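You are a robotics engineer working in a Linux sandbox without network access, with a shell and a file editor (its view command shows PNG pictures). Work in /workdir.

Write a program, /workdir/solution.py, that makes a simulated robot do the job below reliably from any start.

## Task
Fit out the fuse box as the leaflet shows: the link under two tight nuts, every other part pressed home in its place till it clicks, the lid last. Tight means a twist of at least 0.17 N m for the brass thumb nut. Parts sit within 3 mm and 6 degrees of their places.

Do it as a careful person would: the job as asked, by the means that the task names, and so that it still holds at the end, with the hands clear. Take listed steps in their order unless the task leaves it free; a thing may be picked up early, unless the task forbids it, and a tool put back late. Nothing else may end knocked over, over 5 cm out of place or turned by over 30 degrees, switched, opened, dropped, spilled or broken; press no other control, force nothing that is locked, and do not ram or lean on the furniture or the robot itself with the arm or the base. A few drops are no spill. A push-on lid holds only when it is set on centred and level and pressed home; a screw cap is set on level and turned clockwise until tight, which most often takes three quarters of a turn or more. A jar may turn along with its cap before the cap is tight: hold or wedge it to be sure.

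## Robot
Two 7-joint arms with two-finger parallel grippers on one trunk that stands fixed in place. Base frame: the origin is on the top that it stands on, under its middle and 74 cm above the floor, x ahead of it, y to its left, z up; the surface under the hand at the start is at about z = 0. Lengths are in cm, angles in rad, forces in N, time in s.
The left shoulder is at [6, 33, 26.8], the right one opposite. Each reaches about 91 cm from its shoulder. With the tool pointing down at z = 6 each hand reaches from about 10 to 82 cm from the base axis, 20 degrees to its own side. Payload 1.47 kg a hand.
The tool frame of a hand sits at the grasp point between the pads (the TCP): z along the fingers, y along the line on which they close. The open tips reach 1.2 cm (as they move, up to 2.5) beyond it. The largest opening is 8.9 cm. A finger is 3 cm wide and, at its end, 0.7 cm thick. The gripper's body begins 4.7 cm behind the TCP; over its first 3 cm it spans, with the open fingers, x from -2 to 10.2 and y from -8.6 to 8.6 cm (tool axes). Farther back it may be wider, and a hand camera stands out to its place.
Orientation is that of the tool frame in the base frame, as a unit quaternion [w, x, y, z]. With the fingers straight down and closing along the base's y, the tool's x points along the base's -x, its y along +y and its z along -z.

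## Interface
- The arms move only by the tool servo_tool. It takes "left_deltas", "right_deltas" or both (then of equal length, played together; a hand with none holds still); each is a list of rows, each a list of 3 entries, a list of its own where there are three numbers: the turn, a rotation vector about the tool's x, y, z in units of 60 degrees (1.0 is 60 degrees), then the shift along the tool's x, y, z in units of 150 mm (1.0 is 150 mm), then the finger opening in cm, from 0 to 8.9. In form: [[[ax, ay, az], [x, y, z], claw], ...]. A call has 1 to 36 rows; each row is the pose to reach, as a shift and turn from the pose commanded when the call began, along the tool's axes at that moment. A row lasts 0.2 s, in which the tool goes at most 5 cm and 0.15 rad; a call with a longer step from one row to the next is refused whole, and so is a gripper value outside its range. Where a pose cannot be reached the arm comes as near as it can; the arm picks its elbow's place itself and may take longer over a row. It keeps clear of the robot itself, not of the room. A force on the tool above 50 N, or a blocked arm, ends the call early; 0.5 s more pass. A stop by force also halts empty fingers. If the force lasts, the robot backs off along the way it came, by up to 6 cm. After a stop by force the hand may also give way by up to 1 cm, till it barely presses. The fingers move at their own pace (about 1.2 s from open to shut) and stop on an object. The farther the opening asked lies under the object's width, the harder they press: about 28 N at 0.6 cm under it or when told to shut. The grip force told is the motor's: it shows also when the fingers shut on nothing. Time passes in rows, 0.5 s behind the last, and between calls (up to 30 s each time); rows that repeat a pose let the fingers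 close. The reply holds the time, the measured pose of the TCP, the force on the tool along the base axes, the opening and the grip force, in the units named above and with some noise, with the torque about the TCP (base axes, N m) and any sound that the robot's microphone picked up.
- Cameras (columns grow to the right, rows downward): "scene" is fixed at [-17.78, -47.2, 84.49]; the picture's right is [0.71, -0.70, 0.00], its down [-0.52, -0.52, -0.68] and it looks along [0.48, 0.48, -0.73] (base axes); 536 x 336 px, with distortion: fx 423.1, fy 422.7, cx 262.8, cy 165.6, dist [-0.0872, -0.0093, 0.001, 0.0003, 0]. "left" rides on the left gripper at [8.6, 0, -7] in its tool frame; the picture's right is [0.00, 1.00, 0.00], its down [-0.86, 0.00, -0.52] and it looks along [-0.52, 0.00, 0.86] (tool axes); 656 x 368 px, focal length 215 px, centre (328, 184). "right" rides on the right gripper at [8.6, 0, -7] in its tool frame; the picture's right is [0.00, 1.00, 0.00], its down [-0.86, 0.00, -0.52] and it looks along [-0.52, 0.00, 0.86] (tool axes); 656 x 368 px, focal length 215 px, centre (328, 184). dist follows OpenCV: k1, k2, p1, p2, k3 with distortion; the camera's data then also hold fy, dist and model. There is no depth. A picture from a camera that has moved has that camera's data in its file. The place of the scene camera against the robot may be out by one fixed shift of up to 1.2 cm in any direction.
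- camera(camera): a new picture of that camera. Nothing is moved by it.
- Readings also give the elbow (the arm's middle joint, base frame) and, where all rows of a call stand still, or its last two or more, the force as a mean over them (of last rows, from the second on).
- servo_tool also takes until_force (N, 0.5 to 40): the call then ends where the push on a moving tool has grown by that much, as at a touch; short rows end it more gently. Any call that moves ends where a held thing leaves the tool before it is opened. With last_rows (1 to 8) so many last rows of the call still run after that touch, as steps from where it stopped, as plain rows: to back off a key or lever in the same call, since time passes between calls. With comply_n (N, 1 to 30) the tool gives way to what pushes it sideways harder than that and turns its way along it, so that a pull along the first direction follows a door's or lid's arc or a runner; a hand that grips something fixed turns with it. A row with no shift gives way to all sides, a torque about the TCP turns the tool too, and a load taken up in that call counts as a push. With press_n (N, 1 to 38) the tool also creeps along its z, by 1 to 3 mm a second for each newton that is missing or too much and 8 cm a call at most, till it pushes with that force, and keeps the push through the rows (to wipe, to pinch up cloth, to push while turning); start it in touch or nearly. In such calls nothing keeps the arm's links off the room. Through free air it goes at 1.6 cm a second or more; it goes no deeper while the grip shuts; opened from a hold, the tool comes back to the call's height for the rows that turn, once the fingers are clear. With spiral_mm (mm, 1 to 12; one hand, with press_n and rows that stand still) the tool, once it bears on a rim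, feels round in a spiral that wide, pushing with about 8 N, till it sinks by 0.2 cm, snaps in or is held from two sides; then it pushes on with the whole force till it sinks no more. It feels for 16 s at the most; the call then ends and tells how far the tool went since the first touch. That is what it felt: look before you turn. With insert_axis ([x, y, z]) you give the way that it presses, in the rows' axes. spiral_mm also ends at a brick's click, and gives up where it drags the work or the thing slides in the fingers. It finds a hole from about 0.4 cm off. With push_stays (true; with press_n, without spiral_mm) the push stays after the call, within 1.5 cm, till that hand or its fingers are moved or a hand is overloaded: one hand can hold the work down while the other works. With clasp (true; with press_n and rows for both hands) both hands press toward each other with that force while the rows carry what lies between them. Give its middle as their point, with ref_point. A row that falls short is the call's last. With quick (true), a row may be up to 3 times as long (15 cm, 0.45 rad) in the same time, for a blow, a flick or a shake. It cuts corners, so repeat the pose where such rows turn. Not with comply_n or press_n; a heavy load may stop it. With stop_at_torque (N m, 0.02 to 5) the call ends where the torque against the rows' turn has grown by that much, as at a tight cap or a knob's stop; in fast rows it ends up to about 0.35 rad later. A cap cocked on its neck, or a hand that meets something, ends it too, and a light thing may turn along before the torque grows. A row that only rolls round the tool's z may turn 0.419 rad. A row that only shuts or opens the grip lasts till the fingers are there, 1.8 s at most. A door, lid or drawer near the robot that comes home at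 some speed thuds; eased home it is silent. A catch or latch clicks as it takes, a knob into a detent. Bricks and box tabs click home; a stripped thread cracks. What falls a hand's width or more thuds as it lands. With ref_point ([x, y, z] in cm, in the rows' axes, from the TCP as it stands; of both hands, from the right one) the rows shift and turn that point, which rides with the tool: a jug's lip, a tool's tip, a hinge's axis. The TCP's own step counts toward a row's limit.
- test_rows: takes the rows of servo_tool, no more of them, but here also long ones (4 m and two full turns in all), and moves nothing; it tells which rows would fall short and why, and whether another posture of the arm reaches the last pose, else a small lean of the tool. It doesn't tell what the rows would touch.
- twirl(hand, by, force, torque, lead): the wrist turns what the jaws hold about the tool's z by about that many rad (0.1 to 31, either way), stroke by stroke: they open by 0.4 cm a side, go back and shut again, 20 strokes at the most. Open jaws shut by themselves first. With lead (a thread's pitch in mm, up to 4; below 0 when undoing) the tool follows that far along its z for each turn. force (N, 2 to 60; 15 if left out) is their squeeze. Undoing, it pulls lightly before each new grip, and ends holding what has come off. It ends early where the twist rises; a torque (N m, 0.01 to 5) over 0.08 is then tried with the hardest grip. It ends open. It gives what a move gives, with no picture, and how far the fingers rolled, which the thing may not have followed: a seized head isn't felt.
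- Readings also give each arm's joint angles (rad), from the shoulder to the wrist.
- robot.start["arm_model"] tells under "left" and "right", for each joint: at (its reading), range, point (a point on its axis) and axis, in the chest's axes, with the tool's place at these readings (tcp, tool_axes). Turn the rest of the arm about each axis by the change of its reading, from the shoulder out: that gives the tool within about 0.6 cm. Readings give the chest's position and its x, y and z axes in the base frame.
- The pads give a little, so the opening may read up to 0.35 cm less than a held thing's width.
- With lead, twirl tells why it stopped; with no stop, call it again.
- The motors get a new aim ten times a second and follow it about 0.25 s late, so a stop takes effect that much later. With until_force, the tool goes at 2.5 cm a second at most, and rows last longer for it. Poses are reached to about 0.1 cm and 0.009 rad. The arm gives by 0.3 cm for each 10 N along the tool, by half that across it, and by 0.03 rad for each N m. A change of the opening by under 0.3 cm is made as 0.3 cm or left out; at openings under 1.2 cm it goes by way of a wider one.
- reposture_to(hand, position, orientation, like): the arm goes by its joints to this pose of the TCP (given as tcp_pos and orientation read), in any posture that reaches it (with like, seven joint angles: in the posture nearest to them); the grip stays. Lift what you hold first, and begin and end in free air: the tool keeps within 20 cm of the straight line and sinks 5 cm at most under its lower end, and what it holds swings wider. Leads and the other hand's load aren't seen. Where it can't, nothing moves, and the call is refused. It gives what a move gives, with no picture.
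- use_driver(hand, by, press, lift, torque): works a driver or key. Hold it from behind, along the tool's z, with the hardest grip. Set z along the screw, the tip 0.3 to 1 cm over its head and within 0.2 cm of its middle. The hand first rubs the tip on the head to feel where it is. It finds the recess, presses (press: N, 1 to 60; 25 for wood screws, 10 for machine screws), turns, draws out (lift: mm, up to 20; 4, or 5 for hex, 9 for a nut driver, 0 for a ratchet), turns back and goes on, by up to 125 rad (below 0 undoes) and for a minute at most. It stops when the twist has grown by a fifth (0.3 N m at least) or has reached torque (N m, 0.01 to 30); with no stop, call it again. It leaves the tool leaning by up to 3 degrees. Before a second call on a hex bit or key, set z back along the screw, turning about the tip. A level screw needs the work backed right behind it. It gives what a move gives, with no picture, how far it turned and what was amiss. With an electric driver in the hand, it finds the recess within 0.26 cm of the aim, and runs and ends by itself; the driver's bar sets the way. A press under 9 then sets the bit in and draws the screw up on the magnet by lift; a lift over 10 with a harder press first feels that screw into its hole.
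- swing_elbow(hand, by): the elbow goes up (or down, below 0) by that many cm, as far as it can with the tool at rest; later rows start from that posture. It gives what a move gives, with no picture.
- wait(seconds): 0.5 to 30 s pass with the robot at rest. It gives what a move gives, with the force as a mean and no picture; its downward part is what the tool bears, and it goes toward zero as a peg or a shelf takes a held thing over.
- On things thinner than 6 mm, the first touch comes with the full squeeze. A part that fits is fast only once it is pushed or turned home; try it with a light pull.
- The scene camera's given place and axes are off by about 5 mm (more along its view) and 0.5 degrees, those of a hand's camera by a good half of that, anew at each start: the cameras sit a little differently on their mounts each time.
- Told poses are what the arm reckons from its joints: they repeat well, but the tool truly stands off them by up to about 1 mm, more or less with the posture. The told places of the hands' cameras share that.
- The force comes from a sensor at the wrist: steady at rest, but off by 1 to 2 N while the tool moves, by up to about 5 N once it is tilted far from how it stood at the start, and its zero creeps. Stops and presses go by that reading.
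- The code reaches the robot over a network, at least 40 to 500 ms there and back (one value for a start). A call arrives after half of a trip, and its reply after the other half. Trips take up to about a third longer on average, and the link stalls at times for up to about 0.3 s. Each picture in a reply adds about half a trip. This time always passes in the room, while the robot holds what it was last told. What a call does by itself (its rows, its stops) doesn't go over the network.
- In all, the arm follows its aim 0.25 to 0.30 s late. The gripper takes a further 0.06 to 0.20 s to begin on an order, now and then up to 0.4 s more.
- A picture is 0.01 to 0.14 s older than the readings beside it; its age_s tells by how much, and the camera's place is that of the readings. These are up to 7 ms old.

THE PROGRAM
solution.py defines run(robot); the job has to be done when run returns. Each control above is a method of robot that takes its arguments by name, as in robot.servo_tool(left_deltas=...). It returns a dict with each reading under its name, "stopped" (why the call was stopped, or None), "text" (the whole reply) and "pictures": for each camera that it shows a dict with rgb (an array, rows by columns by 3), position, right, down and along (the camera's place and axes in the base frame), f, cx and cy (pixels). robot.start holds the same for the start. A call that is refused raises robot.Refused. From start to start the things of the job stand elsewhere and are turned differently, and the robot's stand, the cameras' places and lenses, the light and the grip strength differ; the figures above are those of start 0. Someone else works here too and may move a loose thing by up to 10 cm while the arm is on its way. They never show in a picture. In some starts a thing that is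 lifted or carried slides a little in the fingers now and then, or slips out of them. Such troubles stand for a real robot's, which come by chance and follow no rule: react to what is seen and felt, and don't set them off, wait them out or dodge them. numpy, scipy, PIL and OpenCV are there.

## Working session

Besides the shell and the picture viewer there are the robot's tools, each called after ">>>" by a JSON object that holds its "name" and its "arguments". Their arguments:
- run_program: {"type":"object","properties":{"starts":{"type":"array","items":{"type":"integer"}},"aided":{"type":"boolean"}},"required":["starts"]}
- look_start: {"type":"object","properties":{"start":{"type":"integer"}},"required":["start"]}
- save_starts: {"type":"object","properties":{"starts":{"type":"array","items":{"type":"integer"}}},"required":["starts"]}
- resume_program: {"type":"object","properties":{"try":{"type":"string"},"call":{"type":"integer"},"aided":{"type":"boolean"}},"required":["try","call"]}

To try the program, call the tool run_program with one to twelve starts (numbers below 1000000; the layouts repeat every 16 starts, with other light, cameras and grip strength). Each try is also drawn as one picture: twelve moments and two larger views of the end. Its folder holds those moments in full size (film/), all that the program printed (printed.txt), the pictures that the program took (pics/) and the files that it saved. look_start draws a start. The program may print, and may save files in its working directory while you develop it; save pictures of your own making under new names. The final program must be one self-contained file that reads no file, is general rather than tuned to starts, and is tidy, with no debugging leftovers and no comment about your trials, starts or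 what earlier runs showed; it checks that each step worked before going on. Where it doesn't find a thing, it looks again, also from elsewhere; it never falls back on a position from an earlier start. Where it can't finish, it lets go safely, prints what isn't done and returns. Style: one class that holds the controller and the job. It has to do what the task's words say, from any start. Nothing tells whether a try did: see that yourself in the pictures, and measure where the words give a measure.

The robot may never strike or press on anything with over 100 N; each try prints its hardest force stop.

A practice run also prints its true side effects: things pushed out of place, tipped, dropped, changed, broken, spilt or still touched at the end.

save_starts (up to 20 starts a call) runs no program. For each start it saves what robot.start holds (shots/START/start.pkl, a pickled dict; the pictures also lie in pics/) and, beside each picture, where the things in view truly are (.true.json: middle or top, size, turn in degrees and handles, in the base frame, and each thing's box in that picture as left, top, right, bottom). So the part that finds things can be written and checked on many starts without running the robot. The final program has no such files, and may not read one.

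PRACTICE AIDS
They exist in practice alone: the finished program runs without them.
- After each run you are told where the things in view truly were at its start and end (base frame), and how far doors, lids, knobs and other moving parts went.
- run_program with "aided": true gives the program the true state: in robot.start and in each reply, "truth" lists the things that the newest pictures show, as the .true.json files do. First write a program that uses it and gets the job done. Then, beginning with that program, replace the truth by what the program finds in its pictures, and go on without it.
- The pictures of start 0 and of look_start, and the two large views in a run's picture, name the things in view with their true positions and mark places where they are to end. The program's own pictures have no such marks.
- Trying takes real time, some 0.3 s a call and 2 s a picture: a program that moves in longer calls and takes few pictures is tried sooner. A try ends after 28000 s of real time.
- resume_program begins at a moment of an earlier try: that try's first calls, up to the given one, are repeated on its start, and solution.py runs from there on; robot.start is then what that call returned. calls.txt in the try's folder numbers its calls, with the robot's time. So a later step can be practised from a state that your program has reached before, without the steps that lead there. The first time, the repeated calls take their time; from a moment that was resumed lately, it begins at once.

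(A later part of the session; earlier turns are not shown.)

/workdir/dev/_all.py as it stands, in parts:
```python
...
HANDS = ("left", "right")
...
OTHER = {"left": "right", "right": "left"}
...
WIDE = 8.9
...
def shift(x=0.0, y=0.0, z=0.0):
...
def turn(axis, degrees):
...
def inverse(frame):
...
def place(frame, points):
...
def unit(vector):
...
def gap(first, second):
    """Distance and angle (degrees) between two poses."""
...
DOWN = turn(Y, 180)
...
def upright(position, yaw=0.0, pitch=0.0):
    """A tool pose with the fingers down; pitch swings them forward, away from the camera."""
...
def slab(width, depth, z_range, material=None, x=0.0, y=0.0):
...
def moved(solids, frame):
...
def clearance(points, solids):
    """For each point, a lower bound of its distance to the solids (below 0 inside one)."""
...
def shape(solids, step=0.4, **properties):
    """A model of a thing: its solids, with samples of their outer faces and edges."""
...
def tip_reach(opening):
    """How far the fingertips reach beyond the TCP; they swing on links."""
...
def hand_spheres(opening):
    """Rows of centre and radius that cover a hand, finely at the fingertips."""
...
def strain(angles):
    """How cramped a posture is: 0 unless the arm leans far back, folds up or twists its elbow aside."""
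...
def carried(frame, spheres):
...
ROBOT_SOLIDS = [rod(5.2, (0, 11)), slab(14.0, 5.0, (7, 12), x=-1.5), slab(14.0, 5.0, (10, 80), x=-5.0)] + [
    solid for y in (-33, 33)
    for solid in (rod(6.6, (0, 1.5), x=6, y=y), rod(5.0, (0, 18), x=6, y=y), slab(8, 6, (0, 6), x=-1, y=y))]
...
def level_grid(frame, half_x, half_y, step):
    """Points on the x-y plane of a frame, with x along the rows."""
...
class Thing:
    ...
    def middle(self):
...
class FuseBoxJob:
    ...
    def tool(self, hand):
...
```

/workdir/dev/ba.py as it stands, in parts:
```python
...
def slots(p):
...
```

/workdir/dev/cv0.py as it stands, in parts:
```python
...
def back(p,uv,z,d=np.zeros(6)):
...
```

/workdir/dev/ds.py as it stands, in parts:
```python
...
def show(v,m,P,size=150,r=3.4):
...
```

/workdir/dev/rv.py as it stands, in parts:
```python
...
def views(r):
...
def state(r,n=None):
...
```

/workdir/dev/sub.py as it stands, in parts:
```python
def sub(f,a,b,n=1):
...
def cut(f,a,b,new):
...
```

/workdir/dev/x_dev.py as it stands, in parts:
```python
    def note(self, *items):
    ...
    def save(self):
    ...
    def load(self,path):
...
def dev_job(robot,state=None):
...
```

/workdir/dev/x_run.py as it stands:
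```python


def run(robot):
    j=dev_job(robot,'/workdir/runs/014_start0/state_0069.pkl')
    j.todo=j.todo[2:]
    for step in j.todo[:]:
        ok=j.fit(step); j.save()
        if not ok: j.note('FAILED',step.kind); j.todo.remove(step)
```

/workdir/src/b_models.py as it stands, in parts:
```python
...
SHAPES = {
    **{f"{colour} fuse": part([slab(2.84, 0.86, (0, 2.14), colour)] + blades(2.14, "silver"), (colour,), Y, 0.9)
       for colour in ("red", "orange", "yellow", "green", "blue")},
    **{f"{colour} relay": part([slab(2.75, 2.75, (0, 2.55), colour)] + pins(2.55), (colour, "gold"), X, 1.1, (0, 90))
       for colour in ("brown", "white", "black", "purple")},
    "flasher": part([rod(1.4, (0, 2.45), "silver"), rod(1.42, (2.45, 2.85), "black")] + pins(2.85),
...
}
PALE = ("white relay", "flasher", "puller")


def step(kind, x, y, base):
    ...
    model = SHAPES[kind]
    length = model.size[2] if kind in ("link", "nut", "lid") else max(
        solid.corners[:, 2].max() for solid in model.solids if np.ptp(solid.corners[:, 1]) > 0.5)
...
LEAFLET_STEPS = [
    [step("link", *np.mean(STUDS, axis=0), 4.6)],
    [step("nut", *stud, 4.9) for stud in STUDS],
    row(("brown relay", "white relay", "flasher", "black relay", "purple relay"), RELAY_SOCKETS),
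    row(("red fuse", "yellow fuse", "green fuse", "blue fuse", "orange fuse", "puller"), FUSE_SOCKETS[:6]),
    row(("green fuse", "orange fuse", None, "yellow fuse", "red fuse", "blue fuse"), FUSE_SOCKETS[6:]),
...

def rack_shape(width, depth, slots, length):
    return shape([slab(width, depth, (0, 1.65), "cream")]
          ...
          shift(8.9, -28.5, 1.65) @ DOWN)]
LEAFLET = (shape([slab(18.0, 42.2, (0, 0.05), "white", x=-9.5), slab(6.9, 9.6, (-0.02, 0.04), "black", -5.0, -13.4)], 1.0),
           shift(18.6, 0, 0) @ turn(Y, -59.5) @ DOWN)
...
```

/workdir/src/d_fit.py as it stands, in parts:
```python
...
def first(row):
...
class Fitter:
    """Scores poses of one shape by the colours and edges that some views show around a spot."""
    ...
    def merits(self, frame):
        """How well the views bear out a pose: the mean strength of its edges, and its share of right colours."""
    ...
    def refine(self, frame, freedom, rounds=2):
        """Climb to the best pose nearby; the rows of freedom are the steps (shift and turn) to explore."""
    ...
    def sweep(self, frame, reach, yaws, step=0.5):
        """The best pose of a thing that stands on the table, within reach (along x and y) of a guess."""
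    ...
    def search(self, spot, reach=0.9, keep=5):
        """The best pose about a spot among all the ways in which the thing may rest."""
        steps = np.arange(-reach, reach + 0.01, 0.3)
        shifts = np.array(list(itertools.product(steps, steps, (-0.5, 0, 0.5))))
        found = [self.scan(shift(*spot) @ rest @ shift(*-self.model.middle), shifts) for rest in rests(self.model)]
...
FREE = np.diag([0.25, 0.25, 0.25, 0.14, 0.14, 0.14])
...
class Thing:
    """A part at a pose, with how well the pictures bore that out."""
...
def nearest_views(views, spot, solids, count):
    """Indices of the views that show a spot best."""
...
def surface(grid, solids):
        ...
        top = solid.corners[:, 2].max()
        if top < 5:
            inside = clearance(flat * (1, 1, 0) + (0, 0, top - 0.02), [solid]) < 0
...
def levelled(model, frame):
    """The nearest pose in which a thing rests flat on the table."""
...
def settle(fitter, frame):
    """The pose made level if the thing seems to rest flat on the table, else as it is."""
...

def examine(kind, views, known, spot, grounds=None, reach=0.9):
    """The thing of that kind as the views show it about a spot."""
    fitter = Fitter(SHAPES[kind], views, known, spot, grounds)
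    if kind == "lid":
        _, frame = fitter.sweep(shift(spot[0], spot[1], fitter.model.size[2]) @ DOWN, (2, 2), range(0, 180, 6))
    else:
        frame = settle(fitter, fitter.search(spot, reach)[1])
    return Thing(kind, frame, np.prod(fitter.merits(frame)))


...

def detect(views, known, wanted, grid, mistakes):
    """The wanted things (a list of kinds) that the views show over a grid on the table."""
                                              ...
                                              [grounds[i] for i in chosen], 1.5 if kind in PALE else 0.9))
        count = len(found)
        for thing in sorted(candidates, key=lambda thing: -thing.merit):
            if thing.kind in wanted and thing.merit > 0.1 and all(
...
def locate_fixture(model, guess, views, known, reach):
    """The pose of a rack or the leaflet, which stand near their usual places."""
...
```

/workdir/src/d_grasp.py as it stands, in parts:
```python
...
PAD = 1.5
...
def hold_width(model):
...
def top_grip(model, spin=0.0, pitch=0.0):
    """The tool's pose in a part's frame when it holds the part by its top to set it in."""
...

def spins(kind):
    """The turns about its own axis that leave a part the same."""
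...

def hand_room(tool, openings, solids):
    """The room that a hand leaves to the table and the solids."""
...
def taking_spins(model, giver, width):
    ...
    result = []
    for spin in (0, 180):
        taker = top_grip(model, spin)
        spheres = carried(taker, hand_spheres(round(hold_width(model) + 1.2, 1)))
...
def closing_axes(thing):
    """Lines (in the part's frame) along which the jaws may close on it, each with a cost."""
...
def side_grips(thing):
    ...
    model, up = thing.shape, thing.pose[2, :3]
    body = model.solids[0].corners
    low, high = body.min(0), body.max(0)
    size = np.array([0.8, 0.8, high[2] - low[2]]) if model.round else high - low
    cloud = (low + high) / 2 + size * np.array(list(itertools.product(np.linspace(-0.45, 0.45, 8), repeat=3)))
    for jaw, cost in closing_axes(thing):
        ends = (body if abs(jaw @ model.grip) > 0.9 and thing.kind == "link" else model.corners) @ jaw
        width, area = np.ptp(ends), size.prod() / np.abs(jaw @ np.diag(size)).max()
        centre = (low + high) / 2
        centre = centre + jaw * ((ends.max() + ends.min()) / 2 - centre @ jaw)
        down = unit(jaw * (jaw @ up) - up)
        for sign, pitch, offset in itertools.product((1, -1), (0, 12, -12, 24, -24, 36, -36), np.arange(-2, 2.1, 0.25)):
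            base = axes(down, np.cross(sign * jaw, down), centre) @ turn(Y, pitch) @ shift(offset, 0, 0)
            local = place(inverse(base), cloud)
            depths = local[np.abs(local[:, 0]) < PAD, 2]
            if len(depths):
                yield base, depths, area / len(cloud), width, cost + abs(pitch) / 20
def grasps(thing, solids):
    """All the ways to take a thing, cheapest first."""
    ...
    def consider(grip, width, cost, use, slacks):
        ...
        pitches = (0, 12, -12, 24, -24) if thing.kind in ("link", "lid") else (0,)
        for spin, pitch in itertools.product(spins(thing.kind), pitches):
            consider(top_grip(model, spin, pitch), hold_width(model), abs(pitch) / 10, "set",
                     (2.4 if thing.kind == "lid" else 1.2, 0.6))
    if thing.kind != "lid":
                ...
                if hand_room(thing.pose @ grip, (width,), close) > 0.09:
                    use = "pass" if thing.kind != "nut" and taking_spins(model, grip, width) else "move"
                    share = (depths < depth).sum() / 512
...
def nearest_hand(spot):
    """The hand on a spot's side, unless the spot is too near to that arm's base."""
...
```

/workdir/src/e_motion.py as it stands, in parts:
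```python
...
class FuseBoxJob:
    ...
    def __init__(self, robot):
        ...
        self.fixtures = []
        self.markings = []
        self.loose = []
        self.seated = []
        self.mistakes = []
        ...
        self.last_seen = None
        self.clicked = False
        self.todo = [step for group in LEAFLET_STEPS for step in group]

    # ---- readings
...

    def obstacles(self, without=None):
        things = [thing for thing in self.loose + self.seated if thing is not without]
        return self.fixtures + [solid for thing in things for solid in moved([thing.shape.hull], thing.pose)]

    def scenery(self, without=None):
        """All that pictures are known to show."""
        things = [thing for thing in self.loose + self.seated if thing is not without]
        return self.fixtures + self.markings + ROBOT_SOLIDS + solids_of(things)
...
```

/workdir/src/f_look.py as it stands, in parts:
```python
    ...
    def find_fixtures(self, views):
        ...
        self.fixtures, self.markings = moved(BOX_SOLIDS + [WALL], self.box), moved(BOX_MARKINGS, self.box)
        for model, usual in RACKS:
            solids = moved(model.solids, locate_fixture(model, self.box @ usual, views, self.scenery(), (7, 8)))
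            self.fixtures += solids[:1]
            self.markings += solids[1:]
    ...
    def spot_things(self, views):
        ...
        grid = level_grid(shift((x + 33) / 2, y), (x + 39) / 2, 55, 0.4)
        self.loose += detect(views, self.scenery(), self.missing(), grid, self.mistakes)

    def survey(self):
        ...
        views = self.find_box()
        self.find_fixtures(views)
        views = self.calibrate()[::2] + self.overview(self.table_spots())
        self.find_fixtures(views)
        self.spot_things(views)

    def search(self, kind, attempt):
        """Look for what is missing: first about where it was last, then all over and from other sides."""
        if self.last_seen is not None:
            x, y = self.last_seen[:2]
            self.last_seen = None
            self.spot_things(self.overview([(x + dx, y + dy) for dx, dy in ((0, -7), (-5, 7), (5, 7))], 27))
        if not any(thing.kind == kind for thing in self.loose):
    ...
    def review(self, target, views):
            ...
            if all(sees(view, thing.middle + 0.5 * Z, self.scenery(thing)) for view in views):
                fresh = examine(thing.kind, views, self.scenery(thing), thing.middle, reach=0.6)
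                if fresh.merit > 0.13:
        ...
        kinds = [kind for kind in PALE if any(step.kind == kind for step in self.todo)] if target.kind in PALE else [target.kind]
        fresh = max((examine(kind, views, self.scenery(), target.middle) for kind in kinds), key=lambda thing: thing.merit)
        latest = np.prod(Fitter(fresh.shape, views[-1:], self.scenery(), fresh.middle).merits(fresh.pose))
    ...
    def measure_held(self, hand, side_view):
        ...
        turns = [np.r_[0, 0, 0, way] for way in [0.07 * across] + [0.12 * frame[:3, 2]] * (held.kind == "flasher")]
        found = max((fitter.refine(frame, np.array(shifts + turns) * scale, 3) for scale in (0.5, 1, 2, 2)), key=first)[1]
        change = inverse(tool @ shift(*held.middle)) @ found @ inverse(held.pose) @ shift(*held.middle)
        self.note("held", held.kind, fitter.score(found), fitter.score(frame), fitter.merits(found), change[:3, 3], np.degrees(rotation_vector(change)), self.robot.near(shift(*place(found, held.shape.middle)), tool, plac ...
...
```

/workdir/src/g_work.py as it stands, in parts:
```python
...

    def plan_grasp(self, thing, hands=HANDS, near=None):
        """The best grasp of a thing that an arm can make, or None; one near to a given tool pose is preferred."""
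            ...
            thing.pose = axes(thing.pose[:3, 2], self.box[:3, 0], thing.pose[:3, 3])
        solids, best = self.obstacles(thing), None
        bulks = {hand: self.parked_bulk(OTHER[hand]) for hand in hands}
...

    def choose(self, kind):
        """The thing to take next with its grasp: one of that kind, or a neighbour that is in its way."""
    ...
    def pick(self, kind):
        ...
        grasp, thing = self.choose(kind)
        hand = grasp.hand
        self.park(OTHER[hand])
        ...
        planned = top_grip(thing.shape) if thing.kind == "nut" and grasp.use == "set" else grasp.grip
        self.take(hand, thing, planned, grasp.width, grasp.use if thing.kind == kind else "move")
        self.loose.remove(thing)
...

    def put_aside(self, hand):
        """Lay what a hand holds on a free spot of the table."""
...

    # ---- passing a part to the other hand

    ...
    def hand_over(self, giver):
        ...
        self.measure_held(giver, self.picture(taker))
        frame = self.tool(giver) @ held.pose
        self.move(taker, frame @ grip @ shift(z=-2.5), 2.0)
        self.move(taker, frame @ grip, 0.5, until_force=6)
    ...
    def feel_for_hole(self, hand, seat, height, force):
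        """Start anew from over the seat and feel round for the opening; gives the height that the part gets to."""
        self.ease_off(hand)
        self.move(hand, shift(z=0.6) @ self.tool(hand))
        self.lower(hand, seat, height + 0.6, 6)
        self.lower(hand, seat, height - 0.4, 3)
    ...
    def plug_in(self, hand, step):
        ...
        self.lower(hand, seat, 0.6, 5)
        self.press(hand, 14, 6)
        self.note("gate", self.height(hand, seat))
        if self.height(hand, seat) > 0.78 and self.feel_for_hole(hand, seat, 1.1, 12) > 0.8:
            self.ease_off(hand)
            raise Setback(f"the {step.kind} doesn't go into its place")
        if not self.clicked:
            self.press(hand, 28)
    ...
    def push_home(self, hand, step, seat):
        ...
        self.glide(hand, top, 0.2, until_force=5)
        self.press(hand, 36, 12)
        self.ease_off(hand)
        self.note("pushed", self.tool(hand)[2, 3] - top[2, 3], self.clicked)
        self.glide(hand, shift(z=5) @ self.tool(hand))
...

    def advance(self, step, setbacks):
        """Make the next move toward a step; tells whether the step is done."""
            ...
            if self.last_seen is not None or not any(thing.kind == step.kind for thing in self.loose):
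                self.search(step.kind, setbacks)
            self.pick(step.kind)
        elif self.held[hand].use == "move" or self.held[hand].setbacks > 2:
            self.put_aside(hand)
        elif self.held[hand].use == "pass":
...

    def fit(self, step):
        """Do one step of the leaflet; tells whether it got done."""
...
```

View /workdir/v/a.png

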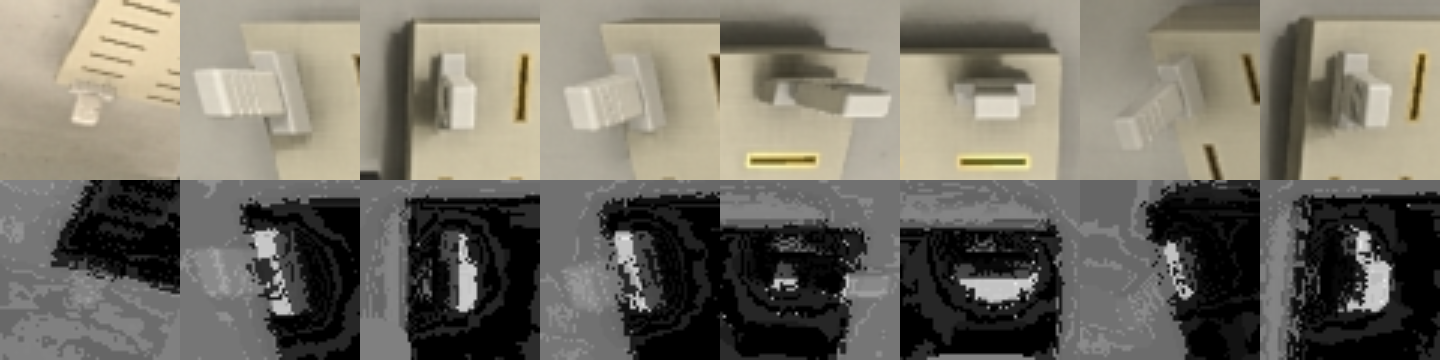

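```bash
cd /workdir && ./py - <<'E'
from sub import *
# --- models: places in the racks
cut('b_models.py',"def rack_shape","LEAFLET = ",'''def rack_shape(width, depth, places, sides, length, kinds):
    """A rack with the places at which parts of some kinds may stand in its slots."""
    return shape([slab(width, depth, (0, 1.65), "cream")]
                 + [slab(length, 0.3, (-0.01, 1.0), None, x, y + side) for x, y in places for side in sides],
                 0.7, places=places, kinds=kinds)


# What stands about the box: each shape with its usual pose in the box's frame.
RACKS = [(rack_shape(10.0, 16.8, list(itertools.product((-2.5, 2.5), np.arange(-7, 7.1, 2.8))), (0,), 2.6,
                     ("fuse", "puller")), shift(-4.1, -27.0, 1.65) @ DOWN),
         (rack_shape(4.4, 23.0, [(0, 4.6 * i) for i in range(-2, 3)], (-0.8, 0.8), 2.2, ("relay", "flasher")),
          shift(8.9, -28.5, 1.65) @ DOWN)]
''')
sub('d_fit.py','''def examine(kind, views, known, spot, grounds=None, reach=0.9):
    """The thing of that kind as the views show it about a spot."""
    fitter = Fitter(SHAPES[kind], views, known, spot, grounds)
    if kind == "lid":
        _, frame = fitter.sweep(shift(spot[0], spot[1], fitter.model.size[2]) @ DOWN, (2, 2), range(0, 180, 6))
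    else:
        frame = settle(fitter, fitter.search(spot, reach)[1])
    return Thing(kind, frame, np.prod(fitter.merits(frame)))
''','''def examine(kind, views, known, spot, grounds=None, reach=0.9, guesses=()):
    """The thing of that kind as the views show it about a spot."""
    fitter = Fitter(SHAPES[kind], views, known, spot, grounds)
    if kind == "lid":
        found = [fitter.sweep(shift(spot[0], spot[1], fitter.model.size[2]) @ DOWN, (2, 2), range(0, 180, 6))]
    else:
        found = [fitter.search(spot, reach)]
    found += [fitter.refine(guess, FREE * scale, 3) for guess in guesses for scale in (0.3, 0.7)]
    frame = settle(fitter, max(found, key=first)[1])
    return Thing(kind, frame, np.prod(fitter.merits(frame)))


def examine_rack(kind, rack, views, known):
    """The things of that kind that may stand in a rack's slots, by what the views show."""
    model, result = SHAPES[kind], []
    for x, y in rack.shape.places:
        frame = rack.pose @ shift(x, y, 1.05 - model.size[2])
        spot = place(frame, model.middle)
        chosen = [views[i] for i in nearest_views(views, spot, known, 4)]
        if len(chosen) > 1:
            fitter = Fitter(model, chosen, known, spot)
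            _, frame = fitter.refine(frame, np.diag([0.2, 0.15, 0.1, 0, 0, 0.04])[[0, 1, 2, 5]])
            result.append(Thing(kind, frame, np.prod(fitter.merits(frame))))
    return result
''')
sub('d_fit.py','def detect(views, known, wanted, grid, mistakes):','def detect(views, known, racks, wanted, grid, mistakes):')
sub('d_fit.py','''        count = len(found)
        for thing in sorted(candidates''','''            for rack in racks if attempt == 1 else ():
                candidates += examine_rack(kind, rack, views, solids) if kind.endswith(rack.shape.kinds) else []
        count = len(found)
        for thing in sorted(candidates''')
sub('d_fit.py',"        if top < 5:","        if top < 6.55:")
sub('d_fit.py',"(-0.5, 0, 0.5))))","(-0.5, 0, 0.5, 1.0))))")
sub('f_look.py','''        for model, usual in RACKS:
            solids = moved(model.solids, locate_fixture(model, self.box @ usual, views, self.scenery(), (7, 8)))
''','''        self.racks = []
        for model, usual in RACKS:
            frame = locate_fixture(model, self.box @ usual, views, self.scenery(), (7, 8))
            self.racks.append(SimpleNamespace(shape=model, pose=frame))
            solids = moved(model.solids, frame)
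''')
sub('f_look.py',"detect(views, self.scenery(), self.missing()","detect(views, self.scenery(), self.racks, self.missing()")
sub('e_motion.py',"        self.markings = []\n","        self.markings = []\n        self.racks = []\n")
sub('f_look.py','''                fresh = examine(thing.kind, views, self.scenery(thing), thing.middle, reach=0.6)''','''                fresh = examine(thing.kind, views, self.scenery(thing), thing.middle, reach=0.6, guesses=[thing.pose])''')
sub('f_look.py','''        fresh = max((examine(kind, views, self.scenery(), target.middle) for kind in kinds), key=lambda thing: thing.merit)''','''        fresh = max((examine(kind, views, self.scenery(), target.middle, guesses=[target.pose] * (kind == target.kind))
                     for kind in kinds), key=lambda thing: thing.merit)''')
# --- spins
cut('d_grasp.py','def spins(kind):','def hand_room','''def spins(model):
    """The turns about its own axis with which a part may be held, the best first."""
    return sorted(range(0, 360, 15 if model.round else 180), key=lambda spin: abs((spin + 90) % 180 - 90))


''')
sub('d_grasp.py','''    for spin in (0, 180):
        taker = top_grip(model, spin)''','''    for spin in spins(model):
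        taker = top_grip(model, spin)
        if 0.15 < abs(taker[:3, 1] @ giver[:3, 1]) < 0.98:
            continue''')
sub('d_grasp.py','''itertools.product(spins(thing.kind), pitches):
            consider(top_grip(model, spin, pitch), hold_width(model), abs(pitch) / 10, "set",
''','''itertools.product(spins(model), pitches):
            cost = abs(pitch) / 10 + (thing.kind == "flasher") * abs(np.sin(np.radians(spin)))
            consider(top_grip(model, spin, pitch), hold_width(model), cost, "set",
''')
E
./mk dev/x_dev.py dev/x_run.py; head -12 dev/ds.py dev/lib.py | cut -c1-160; ./py - <<'E'
from rv import *
import time
j=state('014',69)
for kind in ('red fuse','brown relay','flasher','puller','link','nut'):
    m=SHAPES[kind]; out=[]
    for name,R in (('upright',DOWN),('head',np.eye(4)),('flat',turn(X,90)),('edge',turn(Y,90)),('roll30',turn(X,90)@turn(Z,30)),('roll50',turn(X,90)@turn(Z,52))):
        if name[:4]=='roll' and not m.round: continue
        T=levelled(m,shift(20,0,2)@R); t0=time.time()
        g=grasps(Thing(kind,T),[])
        out.append((name,g[0].use if g else None,round(g[0].cost,1) if g else None,round(time.time()-t0,1)))
    print(kind,out)
E
```

```text
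1938 solution.py
==> dev/ds.py <==
from lib import *
import _all
def kind_of(n):
    return {'copper link':'link','brass thumb nut':'nut','round flasher':'flasher','fuse puller':'puller'}.get(n,n)
def truth_pose(t,roll=0):
    m=SHAPES[kind_of(t['name'])]
    if t['tilt']<45: R=turn(Z,t['yaw']+90)@DOWN
    else:
        a=np.radians(t['yaw']); R=axes((np.cos(a),np.sin(a),0),(-np.sin(a),np.cos(a),0))@turn(Z,roll)
    return shift(*t['centre'])@R@shift(*-m.middle)
def load(s,run='012'):
    D=pickle.load(open(f'/workdir/runs/{run}_start{s}/data.pkl','rb'))

==> dev/lib.py <==
import sys,glob,json,pickle,time,numpy as np,cv2
sys.path.insert(0,'/workdir/dev')
from mont import mont
np.set_printoptions(precision=3,suppress=True,linewidth=200)
_src=''.join(open(f).read() for f in sorted(glob.glob('/workdir/src/*.py')))
open('/workdir/dev/_all.py','w').write(_src)
from _all import *
def load_pic(path):
    p=json.load(open(path[:-4]+'.json')); p['rgb']=np.ascontiguousarray(cv2.imread(path)[...,::-1]); return p
def view_of(path,hand,opening=8.9):
    p=load_pic(path); told=axes(p['along'],p['right'],p['position'])
    v=make_view(p,hand,told@inverse(CAMERA),opening); return v
red fuse [('upright', 'set', np.float64(0.0), 0.3), ('head', 'pass', np.float64(2.2), 0.2), ('flat', 'pass', np.float64(1.1), 0.2), ('edge', 'pass', np.float64(1.0), 0.3)]
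brown relay [('upright', 'set', np.float64(0.0), 0.2), ('head', 'pass', np.float64(2.5), 0.2), ('flat', 'pass', np.float64(1.0), 0.3), ('edge', 'pass', np.float64(1.0), 0.3)]
flasher [('upright', 'set', np.float64(0.0), 1.5), ('head', 'pass', np.float64(2.1), 1.0), ('flat', 'pass', np.float64(1.0), 0.7), ('edge', 'pass', np.float64(1.0), 0.7), ('roll30', 'pass', np.float64(1.0), 1.0), ('roll50', 'pass', np.float64(1.0), 1.0)]
puller [('upright', 'set', np.float64(0.0), 0.2), ('head', 'move', np.float64(6.2), 0.2), ('flat', 'move', np.float64(6.2), 0.2), ('edge', 'pass', np.float64(1.5), 0.3)]
link [('upright', 'set', np.float64(0.0), 0.1), ('head', 'move', np.float64(6.2), 0.1), ('flat', 'move', np.float64(8.0), 0.1), ('edge', 'move', np.float64(6.0), 0.3)]
nut [('upright', 'set', np.float64(0.0), 0.3), ('head', 'move', np.float64(6.2), 0.3), ('flat', 'move', np.float64(6.0), 0.1), ('edge', 'move', np.float64(6.0), 0.1), ('roll30', 'move', np.float64(6.0), 0.1), ('roll50', 'move', np.float64(6.0), 0.1)]
```

```bash
cd /workdir && grep -n "def fat" -A8 dev/*.py | head -14; ./py - <<'E'
from rv import *
for f in sorted(glob.glob('runs/025_start0/held_*.pkl')):
    hand,(kind,hp),vs,known,tool=pickle.load(open(f,'rb'))
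    if 'relay' not in kind and kind!='flasher': continue
    vs=[fat(v) for v in vs]
    for v in vs: v.open[:]=1; v.tone=v.rgb/v.white
    m=SHAPES[kind]; frame=tool@hp; F=Fitter(m,vs,known,place(frame,m.middle))
    along,across,down=tool[:3,:3].T
    free=np.array([np.r_[w,0,0,0] for w in (0.2*along,0.04*across,0.2*down)]+[np.r_[0,0,0,0.07*across]])
    s,fr=max((F.refine(frame,free*k,3) for k in (0.5,1,2,2)),key=first)
    print(f[-8:-4],kind,[round(F.refine(fr@turn(Z,r),free*0.3,2)[0],1) for r in ((0,90) if kind!='flasher' else range(0,180,15))])
E
```

```text
dev/lib.py:13:def fat(d,white=None):
dev/lib.py-14-    v=SimpleNamespace(**d); v.maps={}
dev/lib.py-15-    v.open=np.ones(v.rgb.shape[:2],np.float32); paint(v.open,v,moved(hand_solids(v.opening)[:-1],v.tool),0.0,grow=9)
dev/lib.py-16-    if white is not None: v.tone=v.rgb/white[v.hand]
dev/lib.py-17-    return v
dev/lib.py-18-def wire(im,v,solids,col=(255,0,255),k=1):
dev/lib.py-19-    for s in solids:
dev/lib.py-20-        n=len(s.corners)//2
dev/lib.py-21-        for a,b in [(i,(i+1)%n) for i in range(n)]+[(n+i,n+(i+1)%n) for i in range(n)]+([] if s.smooth else [(i,n+i) for i in range(n)]):
0088 brown relay [np.float64(110.4), np.float64(73.6)]
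0100 brown relay [np.float64(55.7), np.float64(49.6)]
0128 white relay [np.float64(69.8), np.float64(36.6)]
0140 white relay [np.float64(32.3), np.float64(30.6)]
0174 flasher [np.float64(81.3), np.float64(48.4), np.float64(52.2), np.float64(54.3), np.float64(51.4), np.float64(53.2), np.float64(53.2), np.float64(51.4), np.float64(53.9), np.float64(53.8), np.float64(47.5), np.float64(50.5)]
0188 flasher [np.float64(29.9), np.float64(24.0), np.float64(19.4), np.float64(25.3), np.float64(23.7), np.float64(22.1), np.float64(26.9), np.float64(25.7), np.float64(19.3), np.float64(25.5), np.float64(22.5), np.float64(20.0)]
0215 black relay [np.float64(103.1), np.float64(66.4)]
0227 black relay [np.float64(25.7), np.float64(22.3)]
0256 purple relay [np.float64(118.7), np.float64(80.7)]
0268 purple relay [np.float64(69.9), np.float64(70.8)]
```

```bash
cd /workdir && ./py - <<'E'
from sub import *
cut('d_grasp.py','''    body = model.solids[0].corners
    low, high''','''        down = unit(jaw''','''    for jaw, cost in closing_axes(thing):
        body, second = (solid.corners for solid in model.solids[:2])
        body = second if np.ptp(second @ jaw) > np.ptp(body @ jaw) + 0.3 else body
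        low, high = body.min(0), body.max(0)
        size = np.array([0.8, 0.8, high[2] - low[2]]) if model.round else high - low
        cloud = (low + high) / 2 + size * np.array(list(itertools.product(np.linspace(-0.45, 0.45, 8), repeat=3)))
        ends = (body if abs(jaw @ model.grip) > 0.9 and thing.kind == "link" else model.corners) @ jaw
        width, area = np.ptp(ends), size.prod() / np.abs(jaw @ np.diag(size)).max()
        centre = (low + high) / 2
        centre = centre + jaw * ((ends.max() + ends.min()) / 2 - centre @ jaw)
''')
sub('d_grasp.py','''"pass" if thing.kind != "nut" and taking_spins''','''"pass" if thing.kind not in STANDING and taking_spins''')
sub('b_models.py','''PALE = ("white relay", "flasher", "puller")
''','''PALE = ("white relay", "flasher", "puller")
STANDING = ("link", "nut", "lid")
''')
sub('b_models.py','''if kind in ("link", "nut", "lid") else''','''if kind in STANDING else''')
sub('e_motion.py','''    def obstacles(self, without=None):
        things = [thing for thing in self.loose + self.seated if thing is not without]''','''    def obstacles(self, *without):
        things = [thing for thing in self.loose + self.seated if thing not in without]''')
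sub('e_motion.py','''    def scenery(self, without=None):
        """All that pictures are known to show."""
        things = [thing for thing in self.loose + self.seated if thing is not without]''','''    def scenery(self, *without):
        """All that pictures are known to show."""
        things = [thing for thing in self.loose + self.seated if thing not in without]''')
sub('f_look.py',"self.missing(), grid, self.mistakes)","self.missing(), grid, self.mistakes + self.seated)")
sub('f_look.py','''        if self.last_seen is not None:
            x, y = self.last_seen[:2]
            self.last_seen = None
            self.spot''','''        spot, self.last_seen = self.last_seen, None
        if spot is not None and self.missing():
            x, y = spot[:2]
            self.spot''')
sub('f_look.py','''        found = max((fitter.refine(frame, np.array(shifts + turns) * scale, 3) for scale in (0.5, 1, 2, 2)), key=first)[1]
''','''        freedom = np.array(shifts + turns)
        found = max((fitter.refine(frame, freedom * scale, 3) for scale in (0.5, 1, 2, 2)), key=first)[1]
        if held.use == "pass":
            rolls = range(0, 180, 12) if held.shape.round else held.shape.rolls
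            found = max((fitter.refine(found @ turn(Z, roll), freedom * 0.4) for roll in rolls), key=first)[1]
''')
sub('g_work.py','''    def plan_grasp(self, thing, hands=HANDS, near=None):''','''    def plan_grasp(self, thing, hands=HANDS, near=None, without=()):''')
sub('g_work.py','''self.obstacles(thing), None''','''self.obstacles(thing, *without), None''')
cut('g_work.py','    def choose(','''        hand = grasp.hand''','''    def best_grasp(self, things):
        """The cheapest grasp of any of the things, with that thing; None if there is none."""
        plans = [(self.plan_grasp(thing), thing) for thing in things]
        return min((plan for plan in plans if plan[0]), key=lambda plan: plan[0].cost, default=None)

    def on_box(self, thing):
        x, y, z = place(inverse(self.box), thing.middle)
        return abs(x) < 8 and abs(y) < 11 and z > 3.3

    def fetch(self, kind):
        """Pick up a thing of that kind, or else make room for that; what has fallen onto the box goes first."""
        things = ([thing for thing in self.loose if self.on_box(thing)]
                  or [thing for thing in self.loose if thing.kind == kind])
        plan = self.best_grasp(things)
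        if plan:
            return self.pick(*plan, wanted=plan[1].kind == kind)
        near = [other for other in self.loose if other is not things[0]
                and clearance(things[0].middle[None], moved([other.shape.hull], other.pose))[0] < 4.5]
        plan = near and self.plan_grasp(things[0], without=near) and self.best_grasp(near)
        return self.pick(*plan, wanted=False) if plan else self.drag(things[0])

    def pick(self, grasp, thing, wanted):
        """Take a thing after a close look; one that isn't wanted yet is only to be moved."""
''')
sub('g_work.py','''grasp.use if thing.kind == kind else "move")''','''grasp.use if wanted else "move")''')
cut('g_work.py','    def put_aside(','    # ---- passing','''    def plan_drag(self, thing):
        """The hand, its pose on a thing's top and the shift that draws the thing farthest into the open."""
        body = place(thing.pose, thing.shape.solids[0].corners)
        top = np.r_[body.mean(0)[:2], body[:, 2].max()]
        cloud = place(thing.pose, thing.shape.faces[:, :3])
        cloud = cloud[cloud[:, 2] > min(cloud[:, 2].min() + 0.7, body[:, 2].mean())]
        solids = self.obstacles(thing)
        taller = ROBOT_SOLIDS + [solid for solid in solids if solid.corners[:, 2].max() > cloud[:, 2].min()]
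        least, ways = min(0.0, clearance(cloud, taller).min()) - 0.15, []
        for angle in range(0, 360, 15):
            for way in np.outer(np.arange(0.5, 7.1, 0.5), turn(Z, angle)[:3, 0]):
                if clearance(cloud + way, taller).min() < least:
                    break
                room = min(4.0, clearance((body.mean(0) + way)[None], taller)[0])
                ways += [(0.1 * np.linalg.norm(way) - room, way)] * (np.linalg.norm(way) > 1.2)
        for (_, way), hand, yaw, pitch in itertools.product(
                sorted(ways, key=first)[:20], sorted(HANDS, key=lambda hand: hand != nearest_hand(top)),
                range(0, 360, 30), (0, 25, -25)):
            tool = upright(top, yaw, pitch) @ shift(np.sign(pitch) * PAD, 0, -tip_reach(0.0))
            if all(hand_room(shift(*share * way) @ tool, (0.0,), solids) > 0.05 for share in np.linspace(0, 1, 5)) and all(
                    self.reach(hand, end, -0.3, self.parked_bulk(OTHER[hand])) is not None
                    for end in (shift(z=6) @ tool, shift(*way) @ shift(z=1) @ tool)):
                return hand, tool, way
        raise Setback(f"the {thing.kind} lies where it can't be got at")

    def drag(self, thing):
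        """Draw a thing that can't be gripped into the open, with the shut fingers resting on it."""
        self.last_seen = thing.middle
        try:
            hand, tool, way = self.plan_drag(thing)
            self.note("drag", thing.kind, thing.middle, hand, way, tool[:3, 2])
            self.park(OTHER[hand])
            self.grip(hand, 0.0)
            self.travel(hand, shift(z=6) @ tool)
        finally:
            self.loose.remove(thing)
        self.move(hand, shift(z=1.2) @ tool, 2.0, until_force=8)
        self.glide(hand, shift(z=-0.8) @ tool, 0.2, until_force=3)
        self.glide(hand, shift(z=-0.15) @ self.tool(hand))
        self.glide(hand, shift(*way) @ self.commanded(hand), 0.4, until_force=10)
        self.note("dragged", self.tool(hand)[:3, 3] - tool[:3, 3], self.force(hand), self.readings["stopped"])
        self.last_seen = self.tool(hand)[:3, 3]
        self.move(hand, shift(z=5) @ self.tool(hand))

    def put_aside(self, hand):
        """Lay what a hand holds on a free spot; if it couldn't be used as it would stand there, tip it over."""
        held, solids = self.held[hand], self.obstacles() + ROBOT_SOLIDS
        rest = levelled(held.shape, DOWN @ held.pose)
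        tipped = (rest[2, 2] < -0.5) != (held.kind in STANDING)
        if tipped:
            rest = turn(rest[:3, 0] if abs(rest[2, 2]) > 0.5 else unit(np.cross(rest[:3, 2], -Z)), 58) @ rest
        fingers = carried(rest @ inverse(held.pose), hand_spheres(round(min(WIDE, held.width + 1.2), 1)))
        lowest = min(place(rest, held.shape.corners)[:, 2].min() + 0.2, (fingers[:, 2] - fingers[:, 3]).min() - 0.08)
        rest = shift(*-place(rest, held.shape.middle)[:2], -lowest) @ rest
        spots = level_grid(shift(32, self.box[1, 3], 0.4), 18, 40, 2.0).reshape(-1, 3)
        room = clearance(spots, solids) - np.linalg.norm(held.shape.size[:2]) / 2
        costs = (np.hypot(spots[:, 0] - 20, spots[:, 1]) + 12 * np.maximum(0, 4.5 - room)
                 + 99 * (np.hypot(spots[:, 0] - 6, np.abs(spots[:, 1]) - 33) < 19))
        bulk = self.parked_bulk(OTHER[hand])
        for spot, yaw in itertools.product(spots[np.argsort(costs)[:40]], range(0, 360, 45)):
            frame = shift(*spot[:2]) @ turn(Z, yaw) @ rest
            tool = frame @ inverse(held.pose)
            postures = (self.reach(hand, shift(z=up) @ tool, margin, bulk) for up, margin in ((0.5, 0.2), (7, 1.0)))
            if all(angles is not None and strain(angles) < 0.5 for angles in postures):
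                break
        else:
            raise Setback(f"there is no free spot for the {held.kind}")
        self.note("aside", held.kind, spot, yaw, tipped)
        self.park(OTHER[hand])
        self.travel(hand, shift(z=7) @ tool)
        self.move(hand, shift(z=1.2) @ tool, 2.0)
        self.glide(hand, tool, 0.25, until_force=4)
        if tipped:
            self.last_seen = spot
        else:
            self.loose.append(Thing(held.kind, frame))
        self.let_go(hand, 1.2, 6)

''')
sub('g_work.py','''        frame = self.tool(giver) @ held.pose
        self.move(taker''','''        if gap(frame, self.tool(giver) @ held.pose)[1] > 20:
            raise Setback(f"the {held.kind} sits turned in the {giver} hand")
        frame = self.tool(giver) @ held.pose
        self.move(taker''')
sub('g_work.py','''        self.press(hand, 36, 12)
        self.ease_off(hand)
''','''        self.press(hand, 36, 12)
''')
sub('g_work.py','''            self.ease_off(hand)
            raise Setback(f"the {step.kind} doesn't go into''','''            self.ease_off(hand)
            self.last_seen = seat[:3, 3]
            raise Setback(f"the {step.kind} doesn't go into''')
sub('g_work.py','''        self.press(hand, 14, 6)
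        self.note("gate", self.height(hand, seat))
        if self.height(hand, seat) > 0.78 and self.feel_for_hole(hand, seat, 1.1, 12) > 0.8:
            self.ease_off(hand)
            self.last_seen = seat[:3, 3]
''','''        height = self.height(hand, seat)
        if height < 1.6:
            self.press(hand, 14, 6)
            height = self.height(hand, seat)
        self.note("gate", height)
        if height > 1.6 or height > 0.78 and self.feel_for_hole(hand, seat, 1.1, 12) > 0.8:
            self.ease_off(hand)
            self.last_seen = seat[:3, 3]
''')
cut('g_work.py','''            self.pick(step.kind)''','''            self.put_aside(hand)''','''            self.fetch(step.kind)
        elif self.held[hand].use == "move" or self.held[hand].kind != step.kind or self.held[hand].setbacks > 1:
''')
cut('g_work.py','    def fit(',None,'''    def try_to(self, action, *arguments):
        """The result of an action; None after a setback, from which the hands have then drawn back."""
        try:
            return action(*arguments)
        except Setback as setback:
            print(f"Setback: {setback}.")
            self.note("SETBACK", setback)
            self.setbacks += 1
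            with contextlib.suppress(Setback):
                self.recover()
        return None

    def fit(self, step):
        """Do one step of the leaflet, unless setbacks keep coming."""
        self.setbacks = 0
        for _ in range(36):
            if self.try_to(self.advance, step):
                self.seated.append(Thing(step.kind, self.box @ step.seat))
                self.todo = [other for other in self.todo if other is not step]
                self.last_seen = None
                self.save()
                return
            if self.setbacks > 9:
                return

    def finish(self):
        """Lay down what is still held, take the hands away and tell what isn't done."""
        for hand in HANDS * 3:
            if self.held[hand]:
                self.try_to(self.put_aside, hand)
        for hand in HANDS * 2:
            self.try_to(self.park, hand)
        print("Not done: " + ", ".join(step.kind for step in self.todo) + "." if self.todo else "All is fitted.")

    def run(self):
        if any(self.try_to(self.survey) for _ in range(3)):
            self.save()
            self.work()
        self.finish()

    def work(self):
        """Go through the leaflet; a step that fails gets a second turn at the end of its group."""
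        for group in LEAFLET_STEPS:
            for step in group * 2:
                if any(step is other for other in self.todo):
                    self.fit(step)
            if any(step is other for step in group for other in self.todo):
                return
''')
sub('g_work.py','def advance(self, step, setbacks):','def advance(self, step):')
sub('g_work.py','self.search(step.kind, setbacks)','self.search(step.kind, self.setbacks)')
sub('e_motion.py','''        self.clicked = False
''','''        self.clicked = False
        self.setbacks = 0
''')
sub('f_look.py','''        self.find_fixtures(views)
        self.spot_things(views)
''','''        self.find_fixtures(views)
        self.spot_things(views)
        self.note("survey", self.box[:3, 3], "missing", self.missing())
        return True
''')
E
cat > dev/x_run.py <<'E'


def run(robot):
    dev_job(robot).run()
E
./mk dev/x_dev.py dev/x_run.py
```

```text
2038 solution.py
```

>>> {"name": "run_program", "arguments": {"starts": [17,18], "aided": true}}

```text
start 17: the program ran to its end; ended at 1593 s after 560 calls; force stops 0; side effects: none; picture: runs/026_start17/film.png
truly, at the start (base frame, cm): copper link middle [3.9, 19.7, 0.8], turned -163.0 degrees; brass thumb nut middle [19.7, 41.0, 0.8], turned 87.0 degrees; brass thumb nut middle [20.0, 30.6, 0.8], turned -83.0 degrees; brown relay middle [32.5, -5.5, 2.0], turned -90.0 degrees; white relay middle [24.0, 21.8, 1.6], turned 70.0 degrees; round flasher middle [4.8, -17.6, 1.4], turned 14.0 degrees; black relay middle [37.8, 8.8, 1.4], turned -41.0 degrees; purple relay middle [30.3, -36.7, 1.4], turned -45.0 degrees; red fuse middle [2.6, -9.0, 0.5], turned 88.0 degrees; yellow fuse middle [6.4, -23.4, 0.5],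 turned 78.0 degrees; green fuse middle [28.4, -10.5, 0.5], turned -34.0 degrees; blue fuse middle [48.2, -34.1, 0.5], turned -98.0 degrees; orange fuse middle [13.9, -0.4, 0.5], turned 118.0 degrees; green fuse middle [19.1, -32.5, 0.5], turned 136.0 degrees; orange fuse middle [42.7, -24.5, 0.5], turned -71.0 degrees; yellow fuse middle [11.4, -9.4, 0.5], turned 131.0 degrees
truly, at the end (base frame, cm): copper link middle [22.9, 0.7, 5.4], turned 90.0 degrees; brass thumb nut middle [25.4, 0.6, 5.6], turned 70.0 degrees; brass thumb nut middle [20.4, 0.6, 5.6], turned -46.0 degrees; brown relay middle [29.8, 16.0, 4.4], turned 90.0 degrees; white relay middle [29.7, 12.0, 4.4], turned 90.0 degrees; round flasher middle [29.7, 8.0, 4.5], turned 89.0 degrees; black relay middle [29.7, 4.0, 4.4], turned -90.0 degrees; purple relay middle [30.3, -36.7, 1.4], turned -45.0 degrees; red fuse middle [2.6, -9.0, 0.5], turned 88.0 degrees; yellow fuse middle [6.4, -23.4, 0.5], turned 78.0 degrees; green fuse middle [28.4, -10.5, 0.5], turned -34.0 degrees; blue fuse middle [48.2, -34.1, 0.5], turned -98.0 degrees; orange fuse middle [13.9, -0.4, 0.5], turned 118.0 degrees; green fuse middle [19.1, -32.5, 0.5], turned 136.0 degrees; orange fuse middle [42.7, -24.5, 0.5], turned -71.0 degrees; yellow fuse middle [11.4, -9.4, 0.5], turned 131.0 degrees
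Setback: the right hand didn't get to its place: None.
Setback: the right hand didn't get to its place: None.
Setback: the right hand didn't get to its place: None.
Setback: the right hand didn't get to its place: None.
Setback: the right hand didn't get to its place: None.
Setback: the flasher sits turned in the right hand.
Setback: the right hand didn't get to its place: None.
Setback: there is no clear way for the left arm.
Setback: there is no clear way for the left arm.
Setback: there is no clear way for the left arm.
Setback: there is no clear way for the left arm.
Setback: there is no clear way for the left arm.
Setback: there is no clear way for the left arm.
Setback: there is no clear way for the left arm.
Setback: there is no clear way for the left arm.
Setback: there is no clear way for the left arm.
Setback: there is no clear way for the left arm.
Setback: there is no clear way for the left arm.
Setback: there is no clear way for the left arm.
Setback: there is no clear way for the left arm.
Setback: there is no clear way for the left arm.
Setback: there is no clear way for the left arm.
Setback: there is no clear way for the left arm.
Setback: there is no clear way for the left arm.
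Setback: there is no clear way for the left arm.
Setback: there is no clear way for the left arm.
Setback: there is no clear way for the left arm.
Setback: there is no clear way for the left arm.
Not done: purple relay, red fuse, yellow fuse, green fuse, blue fuse, orange fuse, puller, green fuse, orange fuse, yellow fuse, red fuse, blue fuse, lid.

start 18: the program crashed; ended at 1434 s after 492 calls; force stops 0; side effects: none; picture: runs/026_start18/film.png
truly, at the start (base frame, cm): copper link middle [41.3, 33.7, 0.8], turned -180.0 degrees; brass thumb nut middle [29.8, 28.8, 0.8], turned 61.0 degrees; brown relay middle [41.3, 0.9, 2.2], turned 103.0 degrees; white relay middle [40.1, 25.3, 2.2], turned 88.0 degrees; round flasher middle [36.9, -34.4, 1.4], turned -93.0 degrees; black relay middle [50.2, 0.1, 1.4], turned -65.0 degrees; purple relay middle [20.3, -8.9, 1.4], turned -140.0 degrees; red fuse middle [17.0, -20.7, 0.5], turned 34.0 degrees; yellow fuse middle [50.3, -7.9, 0.5], turned 89.0 degrees; green fuse middle [35.7, -25.5, 0.5], turned -140.0 degrees; orange fuse middle [47.9, -36.4, 0.5], turned -92.0 degrees; green fuse middle [48.6, 14.5, 0.5], turned -23.0 degrees; orange fuse middle [21.2, 4.5, 0.5], turned -56.0 degrees; yellow fuse middle [50.0, -13.4, 0.5], turned 74.0 degrees; red fuse middle [60.3, -26.0, 0.5], turned 143.0 degrees; fuse puller middle [29.3, -17.0, 2.7], turned -88.0 degrees
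truly, at the end (base frame, cm): copper link middle [32.8, 5.7, 5.4], turned -90.0 degrees; brass thumb nut middle [30.4, 5.6, 5.6], turned -90.0 degrees; brass thumb nut middle [35.4, 5.6, 5.6], turned 65.0 degrees; brown relay middle [41.3, 0.9, 2.2], turned 103.0 degrees; white relay middle [40.1, 25.3, 2.2], turned 88.0 degrees; round flasher middle [36.9, -34.4, 1.4], turned -93.0 degrees; black relay middle [50.2, 0.1, 1.4], turned -65.0 degrees; purple relay middle [20.3, -8.9, 1.4], turned -140.0 degrees; red fuse middle [17.0, -20.7, 0.5], turned 34.0 degrees; yellow fuse middle [50.3, -7.9, 0.5], turned 89.0 degrees; green fuse middle [35.7, -25.5, 0.5], turned -140.0 degrees; blue fuse middle [13.4, 2.6, 0.5], turned -84.0 degrees; orange fuse middle [47.9, -36.4, 0.5], turned -92.0 degrees; green fuse middle [48.6, 14.5, 0.5], turned -23.0 degrees; orange fuse middle [21.2, 4.5, 0.5], turned -56.0 degrees; yellow fuse middle [50.0, -13.4, 0.5], turned 74.0 degrees
Setback: the nut isn't on its stud.
Setback: the nut doesn't slip onto its stud.
Setback: the nut doesn't slip onto its stud.
Setback: the nut doesn't slip onto its stud.
Setback: the nut doesn't slip onto its stud.
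Setback: the nut doesn't slip onto its stud.
Setback: the nut doesn't slip onto its stud.
Setback: the nut doesn't slip onto its stud.
Setback: the nut doesn't slip onto its stud.
Setback: the nut doesn't slip onto its stud.
Setback: the left hand can't grip the nut.
Traceback (most recent call last):
  File "solution.py", line 2038, in run
    dev_job(robot).run()
    ~~~~~~~~~~~~~~~~~~^^
  File "solution.py", line 1960, in run
    self.work()
    ~~~~~~~~~^^
  File "solution.py", line 1968, in work
    self.fit(step)
    ~~~~~~~~^^^^^^
  File "solution.py", line 1939, in fit
    if self.try_to(self.advance, step):
       ~~~~~~~~~~~^^^^^^^^^^^^^^^^^^^^
  File "solution.py", line 1926, in try_to
    return action(*arguments)
  File "solution.py", line 1899, in advance
    self.fetch(step.kind)
    ~~~~~~~~~~^^^^^^^^^^^
  File "solution.py", line 1573, in fetch
    return self.pick(*plan, wanted=False) if plan else self.drag(things[0])
                                                       ~~~~~~~~~^^^^^^^^^^^
  File "solution.py", line 1651, in drag
    hand, tool, way = self.plan_drag(thing)
                      ~~~~~~~~~~~~~~^^^^^^^
  File "solution.py", line 1636, in plan_drag
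    ways += [(0.1 * np.linalg.norm(way) - room, way)] * (np.linalg.norm(way) > 1.2)
            ~~~~~~~~~~~~~~~~~~~~~~~~~~~~~~~~~~~~~~~~~~^~~~~~~~~~~~~~~~~~~~~~~~~~~~~
TypeError: can't multiply sequence by non-int of type 'numpy.bool'
```

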